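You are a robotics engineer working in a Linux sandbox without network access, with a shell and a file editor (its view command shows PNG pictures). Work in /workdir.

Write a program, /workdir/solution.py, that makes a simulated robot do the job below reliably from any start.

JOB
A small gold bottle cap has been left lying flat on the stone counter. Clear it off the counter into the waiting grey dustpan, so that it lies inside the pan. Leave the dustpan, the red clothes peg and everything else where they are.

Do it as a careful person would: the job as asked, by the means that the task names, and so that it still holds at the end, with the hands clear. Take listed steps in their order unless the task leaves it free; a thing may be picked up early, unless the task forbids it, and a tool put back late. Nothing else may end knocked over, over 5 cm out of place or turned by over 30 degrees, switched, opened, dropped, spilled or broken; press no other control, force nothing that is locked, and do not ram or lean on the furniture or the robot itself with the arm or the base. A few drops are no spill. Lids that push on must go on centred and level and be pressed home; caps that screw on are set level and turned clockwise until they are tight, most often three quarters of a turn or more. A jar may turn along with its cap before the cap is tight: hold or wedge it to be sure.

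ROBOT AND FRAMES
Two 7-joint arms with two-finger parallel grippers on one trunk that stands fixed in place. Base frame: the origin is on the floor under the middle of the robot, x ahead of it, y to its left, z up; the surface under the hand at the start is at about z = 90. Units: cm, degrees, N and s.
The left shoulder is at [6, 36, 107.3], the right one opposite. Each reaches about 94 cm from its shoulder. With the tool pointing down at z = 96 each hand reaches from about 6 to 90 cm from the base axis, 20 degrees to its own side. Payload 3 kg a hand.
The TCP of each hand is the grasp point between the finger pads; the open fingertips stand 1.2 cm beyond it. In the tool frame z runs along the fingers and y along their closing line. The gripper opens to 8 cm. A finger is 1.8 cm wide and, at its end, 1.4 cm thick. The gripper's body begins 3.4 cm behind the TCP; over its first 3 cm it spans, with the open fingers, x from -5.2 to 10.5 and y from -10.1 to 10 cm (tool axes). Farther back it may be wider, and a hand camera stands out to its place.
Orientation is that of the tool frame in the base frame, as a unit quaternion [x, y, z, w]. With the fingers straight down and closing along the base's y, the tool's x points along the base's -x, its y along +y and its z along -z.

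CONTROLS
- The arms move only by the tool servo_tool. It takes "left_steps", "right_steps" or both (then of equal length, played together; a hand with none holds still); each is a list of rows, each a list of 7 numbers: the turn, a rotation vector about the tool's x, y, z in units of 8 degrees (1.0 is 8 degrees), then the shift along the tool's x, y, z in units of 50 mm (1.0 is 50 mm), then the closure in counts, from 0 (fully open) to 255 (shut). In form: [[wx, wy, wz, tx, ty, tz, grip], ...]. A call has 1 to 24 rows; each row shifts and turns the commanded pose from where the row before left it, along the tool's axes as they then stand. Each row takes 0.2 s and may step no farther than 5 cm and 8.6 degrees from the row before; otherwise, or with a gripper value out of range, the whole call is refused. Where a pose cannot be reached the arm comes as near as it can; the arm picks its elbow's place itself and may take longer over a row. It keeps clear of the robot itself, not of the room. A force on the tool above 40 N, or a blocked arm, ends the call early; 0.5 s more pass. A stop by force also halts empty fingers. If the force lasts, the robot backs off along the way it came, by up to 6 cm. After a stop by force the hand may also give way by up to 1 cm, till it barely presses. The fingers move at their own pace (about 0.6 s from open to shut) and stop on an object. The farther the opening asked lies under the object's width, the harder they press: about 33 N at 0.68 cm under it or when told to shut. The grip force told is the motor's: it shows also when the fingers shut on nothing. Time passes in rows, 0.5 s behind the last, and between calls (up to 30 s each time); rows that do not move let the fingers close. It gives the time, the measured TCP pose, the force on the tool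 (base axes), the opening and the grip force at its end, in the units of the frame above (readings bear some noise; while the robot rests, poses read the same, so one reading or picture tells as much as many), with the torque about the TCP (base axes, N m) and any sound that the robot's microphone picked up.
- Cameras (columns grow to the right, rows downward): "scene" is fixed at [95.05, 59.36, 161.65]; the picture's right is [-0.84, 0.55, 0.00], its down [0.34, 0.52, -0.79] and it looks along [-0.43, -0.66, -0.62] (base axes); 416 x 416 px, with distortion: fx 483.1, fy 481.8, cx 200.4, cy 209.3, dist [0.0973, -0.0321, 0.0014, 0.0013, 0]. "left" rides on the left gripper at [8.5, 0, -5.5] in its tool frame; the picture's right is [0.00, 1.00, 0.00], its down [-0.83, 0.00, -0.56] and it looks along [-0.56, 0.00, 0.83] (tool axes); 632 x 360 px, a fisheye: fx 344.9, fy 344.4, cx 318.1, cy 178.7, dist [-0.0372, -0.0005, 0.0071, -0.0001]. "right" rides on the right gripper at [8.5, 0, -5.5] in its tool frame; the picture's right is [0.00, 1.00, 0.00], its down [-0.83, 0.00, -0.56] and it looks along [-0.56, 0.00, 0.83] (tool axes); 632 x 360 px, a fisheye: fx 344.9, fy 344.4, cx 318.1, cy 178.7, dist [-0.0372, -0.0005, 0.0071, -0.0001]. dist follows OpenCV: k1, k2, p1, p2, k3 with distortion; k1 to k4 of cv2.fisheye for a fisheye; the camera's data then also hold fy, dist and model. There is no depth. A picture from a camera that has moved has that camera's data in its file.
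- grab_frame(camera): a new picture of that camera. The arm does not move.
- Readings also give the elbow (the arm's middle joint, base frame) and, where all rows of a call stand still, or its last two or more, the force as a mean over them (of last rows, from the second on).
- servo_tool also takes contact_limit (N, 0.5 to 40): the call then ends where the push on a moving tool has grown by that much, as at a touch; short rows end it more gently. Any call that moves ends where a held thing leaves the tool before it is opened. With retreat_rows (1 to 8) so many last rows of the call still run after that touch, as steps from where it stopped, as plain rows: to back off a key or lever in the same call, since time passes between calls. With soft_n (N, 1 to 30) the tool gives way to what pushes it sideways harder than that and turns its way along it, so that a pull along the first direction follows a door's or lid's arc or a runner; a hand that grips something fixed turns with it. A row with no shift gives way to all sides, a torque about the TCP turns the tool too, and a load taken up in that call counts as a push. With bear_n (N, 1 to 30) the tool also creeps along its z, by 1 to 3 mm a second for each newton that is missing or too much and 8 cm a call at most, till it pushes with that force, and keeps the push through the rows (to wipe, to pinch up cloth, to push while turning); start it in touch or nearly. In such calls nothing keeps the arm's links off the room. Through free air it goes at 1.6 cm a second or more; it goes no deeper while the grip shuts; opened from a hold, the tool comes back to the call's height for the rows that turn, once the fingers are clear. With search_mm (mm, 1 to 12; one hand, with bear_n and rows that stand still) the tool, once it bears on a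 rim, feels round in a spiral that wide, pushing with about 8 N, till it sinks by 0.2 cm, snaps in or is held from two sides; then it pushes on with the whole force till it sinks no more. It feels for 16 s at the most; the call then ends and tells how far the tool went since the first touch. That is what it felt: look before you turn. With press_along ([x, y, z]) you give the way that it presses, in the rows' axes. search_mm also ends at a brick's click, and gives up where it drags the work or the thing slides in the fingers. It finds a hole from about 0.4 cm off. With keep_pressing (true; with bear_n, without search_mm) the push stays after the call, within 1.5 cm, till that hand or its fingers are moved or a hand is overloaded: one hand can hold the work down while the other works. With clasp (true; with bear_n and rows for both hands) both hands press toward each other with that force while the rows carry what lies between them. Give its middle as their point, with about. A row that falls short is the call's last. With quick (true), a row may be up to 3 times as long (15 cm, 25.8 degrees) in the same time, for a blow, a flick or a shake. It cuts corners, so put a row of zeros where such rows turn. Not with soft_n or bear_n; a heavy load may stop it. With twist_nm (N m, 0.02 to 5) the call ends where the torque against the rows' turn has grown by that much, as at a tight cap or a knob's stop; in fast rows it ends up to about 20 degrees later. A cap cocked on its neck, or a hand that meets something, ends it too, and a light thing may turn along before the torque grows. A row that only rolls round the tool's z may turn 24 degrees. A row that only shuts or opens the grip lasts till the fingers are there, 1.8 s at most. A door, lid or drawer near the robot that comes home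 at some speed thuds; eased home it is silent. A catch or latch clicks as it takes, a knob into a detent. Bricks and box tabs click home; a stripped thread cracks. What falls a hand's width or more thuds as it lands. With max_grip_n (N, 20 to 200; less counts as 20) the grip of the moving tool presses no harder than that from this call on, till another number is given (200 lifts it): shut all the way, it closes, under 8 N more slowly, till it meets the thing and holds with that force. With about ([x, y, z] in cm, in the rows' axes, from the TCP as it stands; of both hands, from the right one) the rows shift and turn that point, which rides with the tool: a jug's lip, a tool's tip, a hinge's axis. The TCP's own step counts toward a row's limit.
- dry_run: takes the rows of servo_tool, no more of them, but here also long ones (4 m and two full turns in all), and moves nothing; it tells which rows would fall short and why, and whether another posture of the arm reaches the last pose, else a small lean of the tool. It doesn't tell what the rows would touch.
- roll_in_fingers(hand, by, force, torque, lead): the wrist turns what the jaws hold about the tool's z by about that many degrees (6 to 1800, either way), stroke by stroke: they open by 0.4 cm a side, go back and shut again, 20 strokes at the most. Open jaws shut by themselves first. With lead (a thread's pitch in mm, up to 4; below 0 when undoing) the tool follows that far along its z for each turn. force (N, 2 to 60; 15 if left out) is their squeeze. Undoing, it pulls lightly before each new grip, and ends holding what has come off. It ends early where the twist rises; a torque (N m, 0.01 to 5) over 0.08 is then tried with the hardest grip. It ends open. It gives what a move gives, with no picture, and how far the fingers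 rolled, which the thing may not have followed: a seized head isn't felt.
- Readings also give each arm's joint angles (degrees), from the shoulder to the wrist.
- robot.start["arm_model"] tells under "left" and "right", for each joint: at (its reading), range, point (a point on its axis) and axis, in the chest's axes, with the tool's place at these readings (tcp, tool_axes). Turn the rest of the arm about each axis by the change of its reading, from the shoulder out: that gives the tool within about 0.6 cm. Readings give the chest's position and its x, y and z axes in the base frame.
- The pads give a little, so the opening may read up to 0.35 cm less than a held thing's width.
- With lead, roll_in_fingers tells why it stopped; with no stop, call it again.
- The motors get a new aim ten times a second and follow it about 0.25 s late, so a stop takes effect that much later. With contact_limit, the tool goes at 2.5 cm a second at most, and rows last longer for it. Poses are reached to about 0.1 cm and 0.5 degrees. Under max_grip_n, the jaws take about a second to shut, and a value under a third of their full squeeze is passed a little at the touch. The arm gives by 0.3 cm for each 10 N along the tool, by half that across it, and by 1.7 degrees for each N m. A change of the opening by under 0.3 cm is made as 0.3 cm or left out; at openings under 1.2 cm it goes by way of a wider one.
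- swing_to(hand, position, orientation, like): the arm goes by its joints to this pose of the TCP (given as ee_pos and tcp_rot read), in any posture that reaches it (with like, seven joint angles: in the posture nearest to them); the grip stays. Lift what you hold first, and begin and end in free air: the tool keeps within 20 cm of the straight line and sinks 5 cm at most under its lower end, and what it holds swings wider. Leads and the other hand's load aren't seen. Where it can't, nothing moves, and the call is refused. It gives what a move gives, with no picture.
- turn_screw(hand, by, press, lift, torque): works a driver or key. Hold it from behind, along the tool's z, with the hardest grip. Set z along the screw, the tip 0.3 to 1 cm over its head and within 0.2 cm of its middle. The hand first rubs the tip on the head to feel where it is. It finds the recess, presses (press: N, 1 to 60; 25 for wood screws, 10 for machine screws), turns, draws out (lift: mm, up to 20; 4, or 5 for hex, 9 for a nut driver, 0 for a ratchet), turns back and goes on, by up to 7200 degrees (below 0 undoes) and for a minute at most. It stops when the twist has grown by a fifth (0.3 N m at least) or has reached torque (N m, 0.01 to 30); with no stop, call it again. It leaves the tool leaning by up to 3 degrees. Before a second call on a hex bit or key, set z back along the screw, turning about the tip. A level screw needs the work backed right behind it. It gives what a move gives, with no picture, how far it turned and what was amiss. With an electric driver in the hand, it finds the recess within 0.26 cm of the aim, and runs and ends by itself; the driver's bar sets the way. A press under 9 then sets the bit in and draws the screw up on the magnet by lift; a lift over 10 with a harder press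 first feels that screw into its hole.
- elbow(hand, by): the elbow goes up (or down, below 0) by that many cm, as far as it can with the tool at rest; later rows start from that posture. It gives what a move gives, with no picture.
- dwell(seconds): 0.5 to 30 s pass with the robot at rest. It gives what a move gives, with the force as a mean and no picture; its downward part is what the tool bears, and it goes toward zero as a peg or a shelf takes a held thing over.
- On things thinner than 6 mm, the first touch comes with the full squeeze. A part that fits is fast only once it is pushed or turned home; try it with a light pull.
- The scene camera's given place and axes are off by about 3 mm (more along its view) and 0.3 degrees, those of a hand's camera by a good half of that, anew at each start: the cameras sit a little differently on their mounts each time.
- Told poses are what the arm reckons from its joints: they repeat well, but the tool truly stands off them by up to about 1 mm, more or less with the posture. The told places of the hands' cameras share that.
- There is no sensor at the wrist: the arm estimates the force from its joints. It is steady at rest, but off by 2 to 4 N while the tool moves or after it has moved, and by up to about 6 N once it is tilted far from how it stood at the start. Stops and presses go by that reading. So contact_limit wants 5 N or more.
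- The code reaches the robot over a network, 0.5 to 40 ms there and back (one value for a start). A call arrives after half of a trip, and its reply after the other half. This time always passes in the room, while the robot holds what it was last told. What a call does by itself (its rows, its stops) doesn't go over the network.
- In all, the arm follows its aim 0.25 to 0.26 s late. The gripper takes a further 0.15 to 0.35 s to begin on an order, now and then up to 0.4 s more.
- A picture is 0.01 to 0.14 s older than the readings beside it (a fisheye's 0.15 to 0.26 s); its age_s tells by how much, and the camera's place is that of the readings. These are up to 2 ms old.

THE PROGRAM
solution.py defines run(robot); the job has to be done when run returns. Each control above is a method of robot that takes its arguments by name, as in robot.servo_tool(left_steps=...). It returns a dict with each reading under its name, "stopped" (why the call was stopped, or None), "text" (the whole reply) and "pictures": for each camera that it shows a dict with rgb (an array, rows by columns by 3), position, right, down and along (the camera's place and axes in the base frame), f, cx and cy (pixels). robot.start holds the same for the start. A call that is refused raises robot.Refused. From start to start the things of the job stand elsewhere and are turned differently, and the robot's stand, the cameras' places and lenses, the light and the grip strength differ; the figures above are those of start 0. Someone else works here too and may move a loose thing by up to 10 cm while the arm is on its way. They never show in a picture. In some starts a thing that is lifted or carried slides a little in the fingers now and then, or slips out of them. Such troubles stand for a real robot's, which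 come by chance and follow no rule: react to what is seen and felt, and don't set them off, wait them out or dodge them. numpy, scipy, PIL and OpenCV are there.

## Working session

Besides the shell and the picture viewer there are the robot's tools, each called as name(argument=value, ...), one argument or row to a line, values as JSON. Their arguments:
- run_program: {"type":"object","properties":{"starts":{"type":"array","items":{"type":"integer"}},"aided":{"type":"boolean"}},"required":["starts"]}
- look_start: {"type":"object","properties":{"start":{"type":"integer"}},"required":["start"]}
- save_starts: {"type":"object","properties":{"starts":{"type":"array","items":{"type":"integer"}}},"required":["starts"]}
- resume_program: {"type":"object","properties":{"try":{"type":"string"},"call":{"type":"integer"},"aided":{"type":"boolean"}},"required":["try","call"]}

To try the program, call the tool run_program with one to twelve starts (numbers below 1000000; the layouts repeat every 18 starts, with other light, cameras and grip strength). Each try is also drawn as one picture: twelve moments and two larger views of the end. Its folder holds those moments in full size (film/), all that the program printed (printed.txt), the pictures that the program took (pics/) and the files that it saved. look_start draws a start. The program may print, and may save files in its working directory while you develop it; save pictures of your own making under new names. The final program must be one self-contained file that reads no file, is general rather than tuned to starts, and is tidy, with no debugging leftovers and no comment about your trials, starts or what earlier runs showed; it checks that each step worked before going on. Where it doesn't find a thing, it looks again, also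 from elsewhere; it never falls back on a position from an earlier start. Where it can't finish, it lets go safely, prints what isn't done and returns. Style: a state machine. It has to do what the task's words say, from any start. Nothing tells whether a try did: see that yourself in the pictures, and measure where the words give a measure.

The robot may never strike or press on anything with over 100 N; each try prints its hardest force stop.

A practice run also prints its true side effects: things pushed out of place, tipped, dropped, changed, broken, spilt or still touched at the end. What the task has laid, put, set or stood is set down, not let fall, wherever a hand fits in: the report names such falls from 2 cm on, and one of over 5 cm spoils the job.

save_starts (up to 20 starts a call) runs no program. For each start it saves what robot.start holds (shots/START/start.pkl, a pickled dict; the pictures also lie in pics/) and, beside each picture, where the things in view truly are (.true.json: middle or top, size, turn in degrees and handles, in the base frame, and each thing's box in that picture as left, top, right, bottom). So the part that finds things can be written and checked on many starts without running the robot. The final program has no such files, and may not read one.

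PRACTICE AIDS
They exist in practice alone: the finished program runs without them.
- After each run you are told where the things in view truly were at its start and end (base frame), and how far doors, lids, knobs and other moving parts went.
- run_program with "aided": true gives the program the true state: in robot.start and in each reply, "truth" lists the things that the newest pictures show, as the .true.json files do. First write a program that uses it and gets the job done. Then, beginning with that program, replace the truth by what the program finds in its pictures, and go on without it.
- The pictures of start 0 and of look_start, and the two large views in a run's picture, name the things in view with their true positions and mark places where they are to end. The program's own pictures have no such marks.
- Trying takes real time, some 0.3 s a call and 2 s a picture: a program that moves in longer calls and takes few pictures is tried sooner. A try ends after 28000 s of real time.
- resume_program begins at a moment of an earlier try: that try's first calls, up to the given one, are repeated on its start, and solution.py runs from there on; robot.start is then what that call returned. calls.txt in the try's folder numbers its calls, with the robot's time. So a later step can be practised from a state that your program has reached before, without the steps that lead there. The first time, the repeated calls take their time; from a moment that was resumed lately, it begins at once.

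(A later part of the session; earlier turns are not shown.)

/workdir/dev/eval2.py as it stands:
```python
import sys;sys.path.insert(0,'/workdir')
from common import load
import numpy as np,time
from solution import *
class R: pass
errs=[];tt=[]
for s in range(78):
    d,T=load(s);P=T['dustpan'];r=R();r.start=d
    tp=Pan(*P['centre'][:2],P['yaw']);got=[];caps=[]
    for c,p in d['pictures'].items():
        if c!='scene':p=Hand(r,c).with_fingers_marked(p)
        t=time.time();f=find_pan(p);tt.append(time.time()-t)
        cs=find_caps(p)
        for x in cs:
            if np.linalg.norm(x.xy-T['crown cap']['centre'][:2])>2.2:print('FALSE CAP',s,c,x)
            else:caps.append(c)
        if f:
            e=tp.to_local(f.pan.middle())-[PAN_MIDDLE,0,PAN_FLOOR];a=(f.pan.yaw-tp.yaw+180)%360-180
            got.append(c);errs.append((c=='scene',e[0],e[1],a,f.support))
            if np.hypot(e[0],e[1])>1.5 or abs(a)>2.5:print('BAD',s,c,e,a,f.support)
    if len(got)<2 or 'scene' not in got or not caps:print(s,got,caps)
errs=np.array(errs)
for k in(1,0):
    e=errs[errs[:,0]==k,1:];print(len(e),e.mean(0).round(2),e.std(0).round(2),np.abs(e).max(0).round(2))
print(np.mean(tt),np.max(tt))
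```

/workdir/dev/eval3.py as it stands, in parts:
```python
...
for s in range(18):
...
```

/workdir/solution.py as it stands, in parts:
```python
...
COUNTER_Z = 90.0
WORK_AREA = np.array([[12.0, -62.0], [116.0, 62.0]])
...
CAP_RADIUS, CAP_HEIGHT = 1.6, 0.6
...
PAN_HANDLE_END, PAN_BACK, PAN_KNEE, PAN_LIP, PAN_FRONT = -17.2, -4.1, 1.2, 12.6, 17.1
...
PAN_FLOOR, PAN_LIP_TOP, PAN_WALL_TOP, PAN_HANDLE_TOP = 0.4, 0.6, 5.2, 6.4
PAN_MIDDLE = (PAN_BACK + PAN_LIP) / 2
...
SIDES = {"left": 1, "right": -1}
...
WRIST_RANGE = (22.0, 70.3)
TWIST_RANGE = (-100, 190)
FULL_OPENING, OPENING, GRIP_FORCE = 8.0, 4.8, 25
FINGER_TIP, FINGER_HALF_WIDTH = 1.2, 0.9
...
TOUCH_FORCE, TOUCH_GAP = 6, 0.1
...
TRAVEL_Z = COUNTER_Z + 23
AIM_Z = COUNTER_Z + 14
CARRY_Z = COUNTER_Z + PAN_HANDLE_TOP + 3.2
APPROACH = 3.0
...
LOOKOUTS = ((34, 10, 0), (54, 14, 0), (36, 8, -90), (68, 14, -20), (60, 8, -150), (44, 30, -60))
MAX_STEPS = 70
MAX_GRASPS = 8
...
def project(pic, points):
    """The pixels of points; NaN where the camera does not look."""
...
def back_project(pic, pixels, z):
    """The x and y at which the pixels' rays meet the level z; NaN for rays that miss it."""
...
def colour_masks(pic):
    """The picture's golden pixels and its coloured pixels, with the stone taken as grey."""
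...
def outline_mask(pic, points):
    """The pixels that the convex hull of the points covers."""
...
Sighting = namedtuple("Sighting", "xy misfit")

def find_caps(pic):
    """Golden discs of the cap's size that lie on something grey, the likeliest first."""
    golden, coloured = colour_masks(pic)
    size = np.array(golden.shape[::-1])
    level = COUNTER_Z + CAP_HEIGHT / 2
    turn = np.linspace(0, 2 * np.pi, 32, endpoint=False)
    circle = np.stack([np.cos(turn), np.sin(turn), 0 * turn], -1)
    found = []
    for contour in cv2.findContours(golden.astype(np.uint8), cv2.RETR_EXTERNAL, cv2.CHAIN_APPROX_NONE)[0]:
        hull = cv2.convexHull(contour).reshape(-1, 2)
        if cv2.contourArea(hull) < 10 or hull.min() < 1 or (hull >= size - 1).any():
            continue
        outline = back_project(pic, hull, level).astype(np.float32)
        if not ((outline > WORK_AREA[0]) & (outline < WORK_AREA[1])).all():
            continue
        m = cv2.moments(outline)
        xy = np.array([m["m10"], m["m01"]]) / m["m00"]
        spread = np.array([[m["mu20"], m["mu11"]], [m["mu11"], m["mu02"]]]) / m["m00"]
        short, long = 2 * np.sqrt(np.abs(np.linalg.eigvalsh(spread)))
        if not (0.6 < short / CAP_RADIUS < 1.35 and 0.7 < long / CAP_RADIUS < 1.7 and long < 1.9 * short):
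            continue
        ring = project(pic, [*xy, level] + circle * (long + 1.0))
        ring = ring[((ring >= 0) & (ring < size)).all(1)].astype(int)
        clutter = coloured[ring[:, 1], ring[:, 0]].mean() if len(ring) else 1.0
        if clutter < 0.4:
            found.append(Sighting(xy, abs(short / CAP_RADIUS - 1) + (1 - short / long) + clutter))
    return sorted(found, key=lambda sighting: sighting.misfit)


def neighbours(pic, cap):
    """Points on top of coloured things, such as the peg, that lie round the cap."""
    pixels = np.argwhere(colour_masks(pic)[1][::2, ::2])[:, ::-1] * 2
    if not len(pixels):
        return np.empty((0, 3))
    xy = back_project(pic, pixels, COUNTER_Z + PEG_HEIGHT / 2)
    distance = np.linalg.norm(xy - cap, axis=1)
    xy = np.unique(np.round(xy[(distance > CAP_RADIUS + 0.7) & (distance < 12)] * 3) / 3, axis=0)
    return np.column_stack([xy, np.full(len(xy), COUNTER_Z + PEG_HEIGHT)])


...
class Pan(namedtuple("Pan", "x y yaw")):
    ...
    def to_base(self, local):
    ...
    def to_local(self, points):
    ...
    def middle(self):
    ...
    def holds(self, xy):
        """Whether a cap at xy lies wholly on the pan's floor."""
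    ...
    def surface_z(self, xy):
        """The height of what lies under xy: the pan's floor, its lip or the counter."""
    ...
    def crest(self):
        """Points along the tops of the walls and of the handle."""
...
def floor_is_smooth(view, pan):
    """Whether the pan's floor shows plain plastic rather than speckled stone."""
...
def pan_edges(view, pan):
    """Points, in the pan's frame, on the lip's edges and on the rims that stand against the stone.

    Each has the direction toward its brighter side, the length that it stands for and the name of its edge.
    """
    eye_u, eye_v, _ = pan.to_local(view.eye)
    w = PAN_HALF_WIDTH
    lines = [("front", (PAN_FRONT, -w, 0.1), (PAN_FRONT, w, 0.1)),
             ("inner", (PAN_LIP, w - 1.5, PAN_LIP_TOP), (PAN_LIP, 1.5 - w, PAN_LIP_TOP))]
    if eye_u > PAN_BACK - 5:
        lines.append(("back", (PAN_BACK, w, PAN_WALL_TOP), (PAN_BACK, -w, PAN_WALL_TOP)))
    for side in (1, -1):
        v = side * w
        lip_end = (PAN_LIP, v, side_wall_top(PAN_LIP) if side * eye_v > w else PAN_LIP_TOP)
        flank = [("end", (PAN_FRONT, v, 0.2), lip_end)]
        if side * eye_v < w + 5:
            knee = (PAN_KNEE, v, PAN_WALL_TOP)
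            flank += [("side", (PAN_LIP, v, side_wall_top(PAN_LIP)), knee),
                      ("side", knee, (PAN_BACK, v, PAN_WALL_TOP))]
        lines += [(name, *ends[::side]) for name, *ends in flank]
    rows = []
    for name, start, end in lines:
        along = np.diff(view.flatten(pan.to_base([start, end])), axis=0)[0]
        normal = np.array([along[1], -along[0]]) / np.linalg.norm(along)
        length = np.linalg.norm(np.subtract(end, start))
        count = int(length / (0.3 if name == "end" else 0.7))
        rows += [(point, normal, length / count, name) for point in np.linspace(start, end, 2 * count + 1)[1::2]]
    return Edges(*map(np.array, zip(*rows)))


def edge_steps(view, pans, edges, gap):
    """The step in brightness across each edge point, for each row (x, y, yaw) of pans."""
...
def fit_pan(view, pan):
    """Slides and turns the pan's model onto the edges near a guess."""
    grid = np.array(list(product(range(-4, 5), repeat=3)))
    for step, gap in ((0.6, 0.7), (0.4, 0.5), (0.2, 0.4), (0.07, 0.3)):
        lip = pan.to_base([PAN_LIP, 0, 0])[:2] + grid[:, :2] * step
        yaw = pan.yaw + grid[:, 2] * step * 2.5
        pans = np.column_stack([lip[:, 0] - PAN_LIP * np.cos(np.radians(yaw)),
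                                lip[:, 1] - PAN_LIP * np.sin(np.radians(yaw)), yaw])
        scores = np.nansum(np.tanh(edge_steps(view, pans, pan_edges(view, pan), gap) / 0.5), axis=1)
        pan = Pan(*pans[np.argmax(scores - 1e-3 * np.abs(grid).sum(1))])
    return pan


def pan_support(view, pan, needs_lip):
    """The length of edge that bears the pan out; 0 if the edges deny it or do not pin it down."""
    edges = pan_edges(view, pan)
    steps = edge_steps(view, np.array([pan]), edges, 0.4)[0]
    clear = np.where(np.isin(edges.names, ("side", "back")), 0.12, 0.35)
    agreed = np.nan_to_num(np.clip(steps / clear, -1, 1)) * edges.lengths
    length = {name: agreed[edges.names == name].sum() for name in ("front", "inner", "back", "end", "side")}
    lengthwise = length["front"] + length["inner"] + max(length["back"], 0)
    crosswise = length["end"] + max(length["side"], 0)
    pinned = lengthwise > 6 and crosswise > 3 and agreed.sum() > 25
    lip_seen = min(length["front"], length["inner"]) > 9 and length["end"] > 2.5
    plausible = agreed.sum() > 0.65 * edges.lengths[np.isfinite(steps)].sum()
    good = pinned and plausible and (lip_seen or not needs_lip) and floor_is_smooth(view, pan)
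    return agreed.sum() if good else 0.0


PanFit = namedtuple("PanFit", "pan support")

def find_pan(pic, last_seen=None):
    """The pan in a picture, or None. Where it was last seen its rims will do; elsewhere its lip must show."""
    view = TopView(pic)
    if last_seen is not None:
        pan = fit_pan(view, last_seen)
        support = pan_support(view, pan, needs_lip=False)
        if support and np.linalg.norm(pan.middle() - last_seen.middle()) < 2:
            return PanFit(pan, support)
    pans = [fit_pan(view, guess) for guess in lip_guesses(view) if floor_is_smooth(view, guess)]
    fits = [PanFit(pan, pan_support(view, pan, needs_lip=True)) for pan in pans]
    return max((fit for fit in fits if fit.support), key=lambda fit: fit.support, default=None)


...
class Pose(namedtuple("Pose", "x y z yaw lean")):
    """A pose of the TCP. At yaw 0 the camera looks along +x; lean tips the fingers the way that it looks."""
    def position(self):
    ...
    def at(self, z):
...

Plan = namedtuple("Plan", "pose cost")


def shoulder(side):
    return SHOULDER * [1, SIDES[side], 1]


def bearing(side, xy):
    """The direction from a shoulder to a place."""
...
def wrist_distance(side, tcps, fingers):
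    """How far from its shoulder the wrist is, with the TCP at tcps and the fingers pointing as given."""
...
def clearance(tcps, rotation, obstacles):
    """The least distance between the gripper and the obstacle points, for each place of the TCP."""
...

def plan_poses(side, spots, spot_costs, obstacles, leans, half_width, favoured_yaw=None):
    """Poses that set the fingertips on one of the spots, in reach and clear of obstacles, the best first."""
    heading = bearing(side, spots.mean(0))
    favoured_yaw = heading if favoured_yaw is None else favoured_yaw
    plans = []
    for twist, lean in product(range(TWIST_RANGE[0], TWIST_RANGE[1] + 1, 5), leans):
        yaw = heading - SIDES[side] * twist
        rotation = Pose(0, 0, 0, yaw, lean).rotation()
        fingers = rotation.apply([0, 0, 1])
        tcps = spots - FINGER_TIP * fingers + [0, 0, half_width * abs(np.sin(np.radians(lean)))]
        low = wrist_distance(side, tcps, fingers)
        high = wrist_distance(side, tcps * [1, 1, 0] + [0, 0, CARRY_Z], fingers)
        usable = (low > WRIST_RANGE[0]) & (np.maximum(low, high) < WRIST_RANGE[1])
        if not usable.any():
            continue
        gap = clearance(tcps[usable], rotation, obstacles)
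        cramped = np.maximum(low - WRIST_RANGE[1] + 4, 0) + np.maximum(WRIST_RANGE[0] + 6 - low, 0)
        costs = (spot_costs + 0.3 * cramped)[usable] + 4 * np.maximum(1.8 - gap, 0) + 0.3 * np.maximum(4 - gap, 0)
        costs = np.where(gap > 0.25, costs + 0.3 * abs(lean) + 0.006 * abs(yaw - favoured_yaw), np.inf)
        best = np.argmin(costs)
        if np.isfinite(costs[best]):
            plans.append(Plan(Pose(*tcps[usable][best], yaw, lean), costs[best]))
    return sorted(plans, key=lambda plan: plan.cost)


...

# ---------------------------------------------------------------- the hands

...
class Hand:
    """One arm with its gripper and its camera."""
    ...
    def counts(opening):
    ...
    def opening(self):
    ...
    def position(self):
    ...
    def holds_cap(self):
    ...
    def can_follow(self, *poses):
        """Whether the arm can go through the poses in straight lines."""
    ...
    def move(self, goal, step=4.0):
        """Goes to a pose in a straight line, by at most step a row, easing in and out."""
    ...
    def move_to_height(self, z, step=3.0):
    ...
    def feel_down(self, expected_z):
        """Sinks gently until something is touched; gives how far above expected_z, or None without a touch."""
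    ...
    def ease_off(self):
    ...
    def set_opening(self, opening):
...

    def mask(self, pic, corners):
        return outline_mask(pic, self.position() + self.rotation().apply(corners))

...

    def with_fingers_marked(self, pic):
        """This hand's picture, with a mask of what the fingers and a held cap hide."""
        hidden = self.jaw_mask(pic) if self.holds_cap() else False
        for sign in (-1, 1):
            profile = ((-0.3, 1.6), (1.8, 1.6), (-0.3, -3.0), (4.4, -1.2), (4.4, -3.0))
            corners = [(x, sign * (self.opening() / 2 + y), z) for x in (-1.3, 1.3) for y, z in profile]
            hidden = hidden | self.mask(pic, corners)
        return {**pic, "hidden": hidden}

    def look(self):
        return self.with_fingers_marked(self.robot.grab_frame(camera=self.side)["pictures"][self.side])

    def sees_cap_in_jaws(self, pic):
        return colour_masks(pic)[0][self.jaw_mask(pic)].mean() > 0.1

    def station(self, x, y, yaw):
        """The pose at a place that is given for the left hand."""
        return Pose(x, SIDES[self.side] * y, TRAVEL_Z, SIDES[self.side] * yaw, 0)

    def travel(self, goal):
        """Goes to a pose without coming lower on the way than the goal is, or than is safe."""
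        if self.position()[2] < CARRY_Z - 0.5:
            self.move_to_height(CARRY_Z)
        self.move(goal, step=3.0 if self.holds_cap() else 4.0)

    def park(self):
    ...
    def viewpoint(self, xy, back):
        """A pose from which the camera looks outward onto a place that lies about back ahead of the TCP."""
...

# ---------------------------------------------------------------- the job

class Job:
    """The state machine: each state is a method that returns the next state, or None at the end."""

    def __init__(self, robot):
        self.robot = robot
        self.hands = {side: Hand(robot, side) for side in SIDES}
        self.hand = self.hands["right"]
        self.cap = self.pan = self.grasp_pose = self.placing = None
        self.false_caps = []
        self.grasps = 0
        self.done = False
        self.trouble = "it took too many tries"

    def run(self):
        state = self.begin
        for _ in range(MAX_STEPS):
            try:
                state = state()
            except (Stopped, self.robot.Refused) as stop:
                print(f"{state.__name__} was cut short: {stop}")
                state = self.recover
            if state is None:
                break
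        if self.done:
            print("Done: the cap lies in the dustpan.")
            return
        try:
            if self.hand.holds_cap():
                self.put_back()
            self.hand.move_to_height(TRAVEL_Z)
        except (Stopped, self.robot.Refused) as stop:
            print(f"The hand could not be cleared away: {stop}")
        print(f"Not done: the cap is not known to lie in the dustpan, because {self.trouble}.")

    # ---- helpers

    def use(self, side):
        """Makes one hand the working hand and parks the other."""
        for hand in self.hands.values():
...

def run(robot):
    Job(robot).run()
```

View /tmp/r.png

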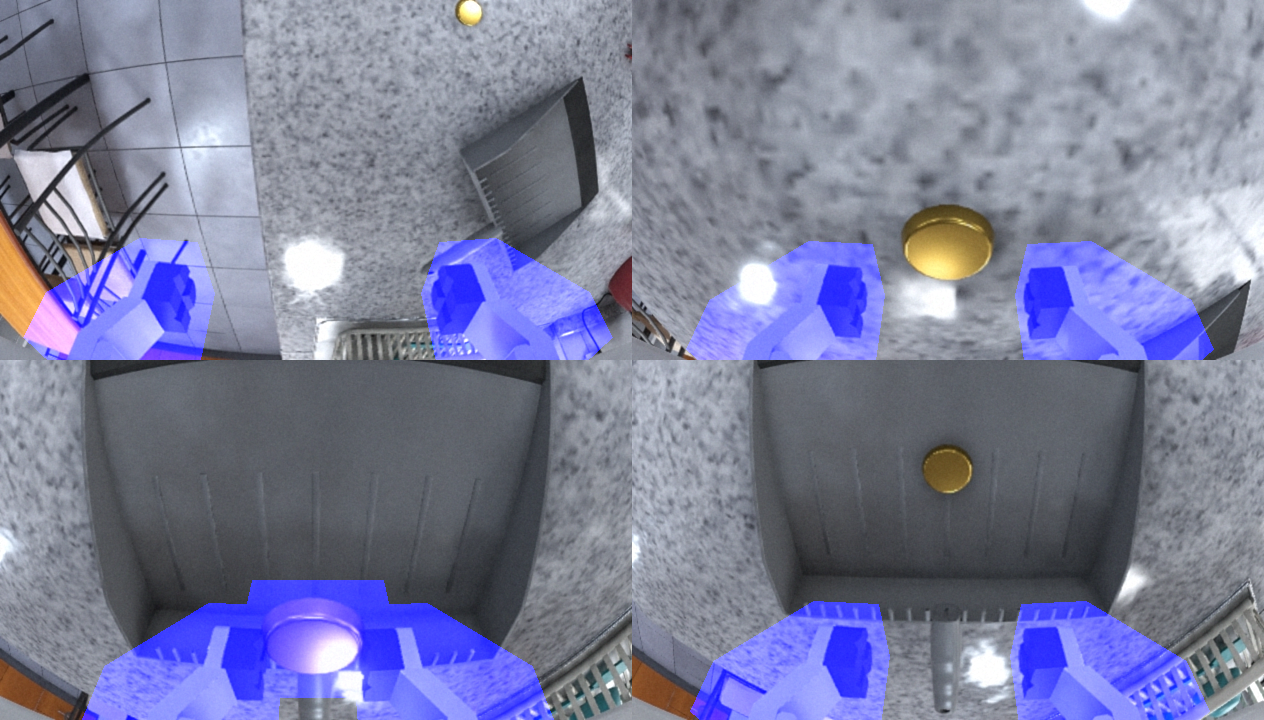

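```bash
cd /workdir; python3 - <<'E'
s=open('solution.py').read()
def rep(a,b,n=1):
    global s
    assert s.count(a)==n,(a,s.count(a));s=s.replace(a,b)
def between(a,b,new):
    global s
    i=s.index(a);j=s.index(b,i);s=s[:i]+new+s[j:]

between('def find_caps','def neighbours','''def find_caps(pic, surface_z=COUNTER_Z):
    """Lone golden discs of the cap's size that lie on something grey, the likeliest first."""
    golden, coloured = colour_masks(pic)
    size = np.array(golden.shape[::-1])
    level = surface_z + CAP_HEIGHT / 2
    turn = np.linspace(0, 2 * np.pi, 32, endpoint=False)
    circle = np.stack([np.cos(turn), np.sin(turn), 0 * turn], -1)
    found = []
    for contour in cv2.findContours(golden.astype(np.uint8), cv2.RETR_EXTERNAL, cv2.CHAIN_APPROX_NONE)[0]:
        hull = cv2.convexHull(contour).reshape(-1, 2)
        if cv2.contourArea(hull) < 10 or hull.min() < 1 or (hull >= size - 1).any():
            continue
        outline = back_project(pic, hull, level).astype(np.float32)
        if not ((outline > WORK_AREA[0]) & (outline < WORK_AREA[1])).all():
            continue
        m = cv2.moments(outline)
        xy = np.array([m["m10"], m["m01"]]) / m["m00"]
        spread = np.array([[m["mu20"], m["mu11"]], [m["mu11"], m["mu02"]]]) / m["m00"]
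        short, long = 2 * np.sqrt(np.abs(np.linalg.eigvalsh(spread)))
        if not (0.6 < short / CAP_RADIUS < 1.35 and 0.7 < long / CAP_RADIUS < 1.7 and long < 1.9 * short):
            continue
        ring = project(pic, np.vstack([[*xy, level] + circle * (long + gap) for gap in (1, 2, 3)]))
        columns, rows = ring[((ring >= 0) & (ring < size)).all(1)].astype(int).T
        if len(rows) > 30 and golden[rows, columns].mean() < 0.08 and coloured[rows, columns].mean() < 0.35:
            found.append(Sighting(xy, abs(short / CAP_RADIUS - 1) + (1 - short / long)))
    return sorted(found, key=lambda sighting: sighting.misfit)


''')
rep('''lip's edges and on the rims that stand against the stone.''','''lip's edges and on the side rims that stand against the stone.''')
rep('''    eye_u, eye_v, _ = pan.to_local(view.eye)
''','''    eye_v = pan.to_local(view.eye)[1]
''')
rep('''    if eye_u > PAN_BACK - 5:
        lines.append(("back", (PAN_BACK, w, PAN_WALL_TOP), (PAN_BACK, -w, PAN_WALL_TOP)))
''','')
rep("((0.6, 0.7), (0.4, 0.5), (0.2, 0.4), (0.07, 0.3))","((0.8, 0.8), (0.5, 0.6), (0.2, 0.4), (0.07, 0.3))")
between('def pan_support','PanFit = ','''def pan_support(view, pan, needs_front):
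    """How strongly the edges bear the pan out; 0 if they deny it or do not pin it down."""
    edges = pan_edges(view, pan)
    steps = edge_steps(view, np.array([pan]), edges, 0.4)[0]
    clear_step = np.where(edges.names == "side", 0.15, 0.35)
    agreement = np.nan_to_num(np.clip(steps / clear_step, -1, 1))
    seen, agreed = ({name: (share * edges.lengths)[edges.names == name].sum() for name in set(edges.names) | {"side"}}
                    for share in (np.isfinite(steps), agreement))
    lip_fits = all(agreed[name] > 0.75 * seen[name] - 1 for name in ("front", "inner"))
    pinned_along = agreed["inner"] > 9 and (agreed["front"] > 9 or not needs_front)
    pinned_across = agreed["end"] > max(2.5, 0.5 * seen["end"]) or agreed["side"] > max(10, 0.6 * seen["side"])
    if lip_fits and pinned_along and pinned_across and floor_is_smooth(view, pan):
        return max(np.nansum(np.tanh(steps / 0.5) * edges.lengths), 0)
    return 0


''')
rep('Where it was last seen its rims will do; elsewhere its lip must show.','Less of its lip has to show where it was last seen than elsewhere.')
rep('needs_lip=False','needs_front=False');rep('needs_lip=True','needs_front=True')
between('Plan = namedtuple','def shoulder','''Plan = namedtuple("Plan", "pose hover cost")


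''')
between('def plan_poses','# ---------------------------------------------------------------- the hands','''def plan_poses(side, spots, spot_costs, obstacles, leans, half_width, favoured_yaw, hover_shift):
    """Poses that set the fingertips on one of the spots, in reach and clear of obstacles, the best first.

    Each is approached from a hover at CARRY_Z that lies hover_shift aside.
    """
    heading = bearing(side, spots.mean(0))
    favoured_yaw = heading if favoured_yaw is None else favoured_yaw
    plans = []
    for twist, lean in product(range(TWIST_RANGE[0], TWIST_RANGE[1] + 1, 3), leans):
        yaw = heading - SIDES[side] * twist
        rotation = Pose(0, 0, 0, yaw, lean).rotation()
        fingers = rotation.apply([0, 0, 1])
        tcps = spots - FINGER_TIP * fingers + [0, 0, half_width * abs(np.sin(np.radians(lean)))]
        hovers = (tcps + hover_shift) * [1, 1, 0] + [0, 0, CARRY_Z]
        low, high = wrist_distance(side, tcps, fingers), wrist_distance(side, hovers, fingers)
        usable = np.flatnonzero((low > WRIST_RANGE[0]) & (np.maximum(low, high) < WRIST_RANGE[1]))
        if not len(usable):
            continue
        gap = clearance(tcps[usable], rotation, obstacles)
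        strain = np.maximum(low - WRIST_RANGE[1] + 4, 0) + np.maximum(WRIST_RANGE[0] + 6 - low, 0)
        costs = (spot_costs + 0.3 * strain)[usable] + 4 * np.maximum(1.8 - gap, 0) + 0.3 * np.maximum(4 - gap, 0)
        costs = np.where(gap > 0.25, costs + 0.3 * abs(lean) + 0.006 * abs(yaw - favoured_yaw), np.inf)
        if np.isfinite(costs.min()):
            best = usable[np.argmin(costs)]
            plans.append(Plan(Pose(*tcps[best], yaw, lean), Pose(*hovers[best], yaw, lean), costs.min()))
    return sorted(plans, key=lambda plan: plan.cost)


def plan_grasps(side, cap, surface_z, obstacles, favoured_yaw=None):
    spots = np.array([[*cap, surface_z]])
    return plan_poses(side, spots, np.zeros(1), obstacles, (0, -12, 12), FINGER_HALF_WIDTH, favoured_yaw, np.zeros(3))


def plan_placings(side, pan, favoured_yaw=None):
    """Ways to set the cap down near the middle of the pan's floor, from a hover that has the lip in view."""
    local = np.array([(PAN_MIDDLE + du, v, PAN_FLOOR) for du in range(-4, 6) for v in range(-8, 9)])
    off_middle = np.hypot(local[:, 0] - PAN_MIDDLE, 0.7 * local[:, 1])
    toward_lip = pan.to_base([3, 0, 0]) - pan.to_base([0, 0, 0])
    return plan_poses(side, pan.to_base(local), 0.7 * off_middle, pan.crest(), (0, -12, 12, -24), CAP_RADIUS,
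                      favoured_yaw, toward_lip)


''')
between('    def mask(self','    def look(self)','''    def with_fingers_marked(self, pic):
        """This hand's picture, with a mask of what the fingers and a held cap hide."""
        profile = ((-0.2, 1.4), (1.6, 1.4), (-0.2, -3.0), (3.6, -1.2), (3.6, -3.0))
        solids = [[(x, sign * (self.opening() / 2 + y), z) for x in (-1.1, 1.1) for y, z in profile]
                  for sign in (-1, 1)]
        if self.holds_cap():
            solids.append(list(product((-1.9, 1.9), (-1.7, 1.7), (0.4, 1.6))))
        masks = [outline_mask(pic, self.position() + self.rotation().apply(solid)) for solid in solids]
        return {**pic, "hidden": np.any(masks, axis=0)}

''')
between('    def sees_cap_in_jaws','    def station','')
rep('''        """Goes to a pose without coming lower on the way than the goal is, or than is safe."""''','''        """Rises clear of the things on the counter, then goes to a pose above them."""''')
between('# ---------------------------------------------------------------- the job','def run(robot)','''# ---------------------------------------------------------------- the job

class Job:
    """The state machine: each state is a method that returns the next state, or None at the end."""

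    def __init__(self, robot):
        self.robot = robot
        self.hands = {side: Hand(robot, side) for side in SIDES}
        self.hand = self.hands["right"]
        self.cap = self.pan = self.grasping = self.placing = None
        self.pan_just_found = False
        self.vacated = []
        self.grasps = 0
        self.done = False
        self.trouble = "it took too many tries"

    def run(self):
        state = self.begin
        for _ in range(MAX_STEPS):
            try:
                state = state()
            except (Stopped, self.robot.Refused) as stop:
                print(f"{state.__name__} was cut short: {stop}")
                state = self.recover
            if state is None:
                break
        if self.done:
            print("Done: the cap lies in the dustpan.")
        else:
            self.give_up()

    def give_up(self):
        try:
            if self.hand.holds_cap():
                self.put_back()
            self.hand.move_to_height(TRAVEL_Z)
        except (Stopped, self.robot.Refused) as stop:
            print(f"The hand could not be cleared away: {stop}")
        print(f"Not done: the cap was not seen to lie in the dustpan, because {self.trouble}.")

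    # ---- helpers

    def use(self, side):
        """Makes one hand the working hand and parks the other."""
        for hand in self.hands.values():
            if hand.side != side:
                hand.park()
        self.hand = self.hands[side]

    def scene_picture(self):
        return self.robot.grab_frame(camera="scene")["pictures"]["scene"]

    def spot_cap(self, *pics):
        """Takes the cap's place from the first picture that shows it.

        At a place where a close look found no cap, only a hand camera's clear sighting counts.
        """
        for pic in pics:
            for sighting in find_caps(pic):
                doubted = any(np.linalg.norm(sighting.xy - xy) < 3 for xy in self.vacated)
                if not doubted or (sighting.misfit < 0.25 and "hidden" in pic):
                    self.cap = sighting.xy
                    return True
        return False

    def spot_pan(self, *pics):
        """Takes the pan's place from the first picture that shows it."""
        for pic in pics:
            fit = find_pan(pic, self.pan)
            if fit:
                self.pan = fit.pan
                return True
        return False

    def cap_still_there(self):
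        """Whether the cap lies where the fingers are about to take it."""
        sightings = find_caps(self.hand.look(), self.pan.surface_z(self.cap))
        return any(np.linalg.norm(sighting.xy - self.cap) < 0.9 for sighting in sightings)

    def tour(self, sides):
        """Gives pictures from one lookout after another, the first a step back from where the hand is."""
        lookouts = [(self.hand.side, self.hand.viewpoint(self.hand.position(), back=12))]
        lookouts += [(side, self.hands[side].station(*place)) for side in sides for place in LOOKOUTS]
        for side, lookout in lookouts:
            self.use(side)
            if self.hand.can_follow(lookout):
                self.hand.travel(lookout)
                yield self.hand.look(), self.scene_picture()

    def first_feasible(self, plans):
        """The first of the plans that the working hand can follow."""
        return next((plan for plan in plans[:30] if self.hand.can_follow(plan.hover, plan.pose)), None)

    def set_cap_down(self, pose):
        """Lowers the cap to a pose and lets go once it touches; False if the touch came far too high or never."""
        self.hand.move(pose.at(pose.z + APPROACH), step=1.5)
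        early = self.hand.feel_down(pose.z + TOUCH_GAP)
        landed = early is not None and early < 1.8
        if landed:
            self.hand.ease_off()
            self.hand.set_opening(OPENING)
        self.hand.move_to_height(CARRY_Z, step=2.0)
        return landed

    # ---- states

    def begin(self):
        """Takes in the first pictures and brings both hands down to where they can move freely."""
        pics = self.robot.start["pictures"]
        pics = [pics["scene"]] + [hand.with_fingers_marked(pics[side]) for side, hand in self.hands.items()]
        found = [self.spot_cap(*pics), self.spot_pan(*pics)]
        for hand in self.hands.values():
            hand.move_to_height(TRAVEL_Z)
        return self.choose_hand if all(found) else self.search

    def search(self):
        """Looks for the cap and the pan afresh: from here, then from one lookout after another."""
        self.hand.move_to_height(TRAVEL_Z)
        pics = self.hand.look(), self.scene_picture()
        cap_seen, pan_seen = self.spot_cap(*pics), self.spot_pan(*pics)
        lookouts = self.tour(sorted(SIDES, key=lambda side: side != self.hand.side))
        while not (cap_seen and pan_seen):
            pics = next(lookouts, None)
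            if pics is None:
                self.trouble = f"the {'dustpan' if cap_seen else 'cap'} was not found"
                return None
            cap_seen, pan_seen = self.spot_cap(*pics) or cap_seen, self.spot_pan(*pics) or pan_seen
        return self.check if self.pan.holds(self.cap) else self.choose_hand

    def choose_hand(self):
        """Picks the hand that reaches both the cap and the pan more easily."""
        options = []
        for side in SIDES:
            grasps = plan_grasps(side, self.cap, self.pan.surface_z(self.cap), self.pan.crest())
            placings = plan_placings(side, self.pan)
            if grasps and placings:
                options.append((grasps[0].cost + placings[0].cost + (side != self.hand.side), side, grasps, placings))
        for _, side, grasps, placings in sorted(options, key=lambda option: option[0]):
            self.use(side)
            self.placing = self.first_feasible(placings)
            if self.placing and self.first_feasible(grasps):
                return self.aim
        self.trouble = "neither hand can both take the cap and reach into the dustpan"
        return None

    def aim(self):
        """Looks at the cap and what lies round it from close by, and plans the grasp."""
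        hand, expected = self.hand, self.cap
        hand.travel(hand.viewpoint(expected, back=0).at(AIM_Z))
        pic = hand.look()
        if not self.spot_cap(pic):
            self.vacated.append(expected)
            return self.search
        if not self.spot_pan(pic):
            self.spot_pan(self.scene_picture())
        if self.pan.holds(self.cap):
            return self.check
        if np.linalg.norm(self.cap - expected) > 3:
            return self.choose_hand
        obstacles = np.vstack([self.pan.crest(), neighbours(pic, self.cap)])
        grasps = plan_grasps(hand.side, self.cap, self.pan.surface_z(self.cap), obstacles, self.placing.pose.yaw)
        self.grasping = self.first_feasible(grasps)
        if self.grasping is None:
            self.trouble = "there is no room for the fingers round the cap"
            return None
        return self.grasp

    def grasp(self):
        """Comes down round the cap, feels for the surface, shuts the fingers and lifts."""
        hand, pose = self.hand, self.grasping.pose
        self.grasps += 1
        if self.grasps > MAX_GRASPS:
            self.trouble = "the fingers could not take it or keep hold of it"
            return None
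        hand.grip = hand.counts(OPENING)
        hand.move(self.grasping.hover)
        hand.move(pose.at(pose.z + APPROACH), step=2.0)
        if not self.cap_still_there():
            return self.aim
        early = hand.feel_down(pose.z)
        if early is None or early > 0.5 or not self.cap_still_there():
            return self.aim
        hand.ease_off()
        hand.set_opening(0)
        if not hand.holds_cap():
            hand.set_opening(OPENING)
            return self.aim
        hand.move_to_height(CARRY_Z, step=1.5)
        return self.carry

    def carry(self):
        """Brings the cap over the pan and makes sure that the pan is there."""
        hand, expected = self.hand, self.pan
        trusted, self.pan_just_found = self.pan_just_found, False
        if not hand.holds_cap():
            return self.recover
        self.placing = self.first_feasible(plan_placings(hand.side, self.pan, hand.pose().yaw))
        if self.placing is None:
            self.trouble = "the dustpan is out of reach"
            return self.put_back
        hand.travel(self.placing.hover)
        if not self.spot_pan(hand.look()) and not trusted:
            return self.find_pan_again
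        shift = np.linalg.norm(self.pan.crest() - expected.crest(), axis=1).mean()
        self.pan_just_found = shift > 0.7
        return self.carry if self.pan_just_found else self.place

    def find_pan_again(self):
        """Looks for the pan from higher up, with the cap in hand."""
        hand = self.hand
        hand.travel(hand.viewpoint(self.pan.middle(), back=8))
        self.pan_just_found = (self.spot_pan(hand.look(), self.scene_picture())
                               or any(self.spot_pan(*pics) for pics in self.tour([hand.side])))
        if self.pan_just_found:
            return self.carry
        self.trouble = "the dustpan was not found"
        return None

    def place(self):
        """Sets the cap down on the pan's floor."""
        if not self.hand.holds_cap():
            return self.recover
        return self.check if self.set_cap_down(self.placing.pose) else self.carry

    def check(self):
        """Draws the hand back and sees whether the cap lies in the pan."""
        self.hand.travel(self.hand.viewpoint(self.pan.middle(), back=8))
        pic = self.hand.look()
        if not (self.spot_cap(pic) and self.spot_pan(pic)):
            pics = pic, self.scene_picture()
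            if not (self.spot_cap(*pics) and self.spot_pan(*pics)):
                return self.search
        self.done = self.pan.holds(self.cap)
        return None if self.done else self.choose_hand

    def put_back(self):
        """Sets the cap down where it was taken from."""
        self.hand.travel(self.grasping.hover)
        return self.search if self.set_cap_down(self.grasping.pose) else None

    def recover(self):
        """After a slip or a stop: goes on if the cap is still held, else opens the hand and looks for it."""
        hand = self.hand
        hand.readings = self.robot.dwell(seconds=1.0)
        if hand.holds_cap():
            hand.move_to_height(CARRY_Z)
            return self.carry
        hand.set_opening(OPENING)
        return self.search


''')
open('solution.py','w').write(s)
E
cp solution.py dev/clean.py
cat > dev/trace.txt <<'E'


# ---- development trace
def _trace():
    np.set_printoptions(precision=2, suppress=True)
    def wrap(name):
        f = getattr(Job, name)
        def g(self):
            n = f(self)
            h = self.hand
            print(f"[{h.readings['time']:.1f}] {name} -> {n.__name__ if n else None} {h.side} at={np.array(h.pose())} o={h.opening()} cap={self.cap} pan={np.array(self.pan) if self.pan else None}")
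            return n
        g.__name__ = name
        setattr(Job, name, g)
    for n in "begin search choose_hand aim grasp carry find_pan_again place check put_back recover".split():
        wrap(n)
    fd = Hand.feel_down
    def feel(self, z):
        e = fd(self, z); print("    touch early", e if e is None else round(e, 2)); return e
    Hand.feel_down = feel
    sv = Hand.servo
    last = {}
    def servo(self, rows, **k):
        r = sv(self, rows, **k)
        for t in self.readings.get("truth") or []:
            if t["name"] in ("crown cap", "dustpan", "clothes peg"):
                c = np.array(t["centre"])
                if t["name"] in last and np.linalg.norm(c - last[t["name"]]) > .5 and not (t["name"] == "crown cap" and self.holds_cap()):
                    print("    TRUTH", self.readings["time"], t["name"], last[t["name"]], "->", c)
                last[t["name"]] = c
        if r and "changed by as much" not in r: print("    stop:", r, self.position(), self.opening())
        return r
    Hand.servo = servo
_trace()
E
cat dev/clean.py dev/trace.txt > solution.py; cd dev; python3 eval2.py & cd /workdir/dev; python3 eval3.py; wait
```

```text
 0  | left g=0.0 p=2.3 uv=(5.3,0.0) yaw=-172 rel=-179 lean=0 gap=1.9 | right g=0.0  0.5s
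 1  | left g=0.0 p=1.1 uv=(4.2,-0.0) yaw=-54 rel=180 lean=0 gap=1.7 | right g=0.1 p=1.9 uv=(5.2,0.0) yaw=-53 rel=-179 lean=0 gap=1.8 1.1s
 2  | left g=0.0 p=9.0 uv=(8.5,4.0) yaw=-83 rel=-177 lean=12 gap=1.8 | right g=0.0 p=12.3 uv=(9.2,5.2) yaw=190 rel=96 lean=-12 gap=1.2 0.3s
 3  | left g=0.0 p=2.2 uv=(5.3,0.0) yaw=-168 rel=-179 lean=0 gap=1.8 | right g=0.0 p=11.0 uv=(6.8,-0.0) yaw=192 rel=-179 lean=-24 gap=1.8 0.4s
 4  | left g=0.0 p=1.7 uv=(5.3,-0.0) yaw=3 rel=-179 lean=0 gap=1.8 | right g=0.0 p=1.5 uv=(5.3,-0.0) yaw=1 rel=179 lean=0 gap=1.8 1.0s
 5  | left g=0.0 p=2.0 uv=(4.2,-0.0) yaw=-76 rel=180 lean=0 gap=1.7 | right g=0.0 p=2.8 uv=(5.3,0.0) yaw=-73 rel=-177 lean=0 gap=1.6 0.6s
 6  | left g=0.3 p=1.4 uv=(5.3,0.0) yaw=-41 rel=-179 lean=0 gap=1.8 | right g=0.0 p=1.7 uv=(5.3,0.0) yaw=-41 rel=-179 lean=0 gap=1.8 0.7s
 7  | left g=0.0 p=2.0 uv=(5.3,0.0) yaw=-42 rel=180 lean=0 gap=1.9 | right g=0.0 p=2.2 uv=(5.3,0.0) yaw=-43 rel=179 lean=0 gap=1.8 0.6s
 8  | left g=0.0 p=5.1 uv=(9.2,-0.0) yaw=-39 rel=154 lean=0 gap=2.3 | right g=0.0 p=1.6 uv=(5.2,0.0) yaw=-14 rel=179 lean=0 gap=1.8 0.6s
 9  | left g=0.0 p=2.2 uv=(5.2,0.0) yaw=-176 rel=-179 lean=0 gap=1.8 | right g=0.2 p=2.3 uv=(5.2,0.0) yaw=184 rel=-179 lean=0 gap=1.8 0.7s
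10  | left g=0.0 p=1.6 uv=(5.2,0.0) yaw=30 rel=179 lean=0 gap=1.8 | right g=0.0 p=7.1 uv=(7.5,0.0) yaw=36 rel=-175 lean=12 gap=2.5 0.4s
11  | left g=0.5 p=4.0 uv=(8.2,0.0) yaw=46 rel=153 lean=0 gap=1.8 | right g=0.0 p=1.6 uv=(5.3,-0.0) yaw=72 rel=179 lean=0 gap=1.8 0.7s
12  | left g=0.0 p=2.0 uv=(5.3,-0.0) yaw=-138 rel=179 lean=0 gap=1.8 | right g=0.0 p=4.5 uv=(8.3,-0.0) yaw=197 rel=154 lean=0 gap=1.8 0.8s
13  | left g=0.0 p=1.7 uv=(5.3,0.0) yaw=-46 rel=179 lean=0 gap=1.9 | right g=1.6 p=1.6 uv=(4.3,0.0) yaw=-46 rel=179 lean=0 gap=1.7 0.7s
14  | left g=0.0 p=9.0 uv=(9.3,-3.2) yaw=-169 rel=-89 lean=-12 gap=1.9 | right g=0.0 p=1.7 uv=(4.2,0.0) yaw=100 rel=180 lean=0 gap=1.7 0.6s
15  | left g=0.0 p=1.4 uv=(5.3,0.0) yaw=-44 rel=179 lean=0 gap=1.8 | right g=0.0 p=1.3 uv=(4.3,0.0) yaw=-43 rel=180 lean=0 gap=1.7 0.7s
16  | left g=0.1 p=1.9 uv=(4.2,-0.0) yaw=-195 rel=180 lean=0 gap=1.7 | right g=0.4 p=1.8 uv=(4.2,-0.0) yaw=165 rel=-180 lean=0 gap=1.7 0.8s
17  | left g=0.0 p=1.6 uv=(5.3,-0.0) yaw=17 rel=-179 lean=0 gap=1.8 | right g=0.0 p=7.3 uv=(7.5,0.0) yaw=24 rel=-172 lean=12 gap=2.5 0.5s
20 ['scene'] ['scene', 'right', 'left']
BAD 25 scene [1.16 1.23 0.  ] -0.15000000000000568 52.839381069069525
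28 ['right', 'left'] ['scene', 'left']
37 ['scene'] ['scene']
BAD 68 left [ 26.7  -47.87   0.  ] 100.67500000000001 30.88723525157244
77 [-0.05  0.06 -0.12 54.86] [0.49 0.45 0.55 5.06] [ 1.16  1.32  1.35 66.06]
135 [ 0.15 -0.28  0.59 51.92] [2.32 4.13 8.68 8.06] [ 26.7   47.87 100.68  71.52]
0.4075350201028025 0.865684986114502
```

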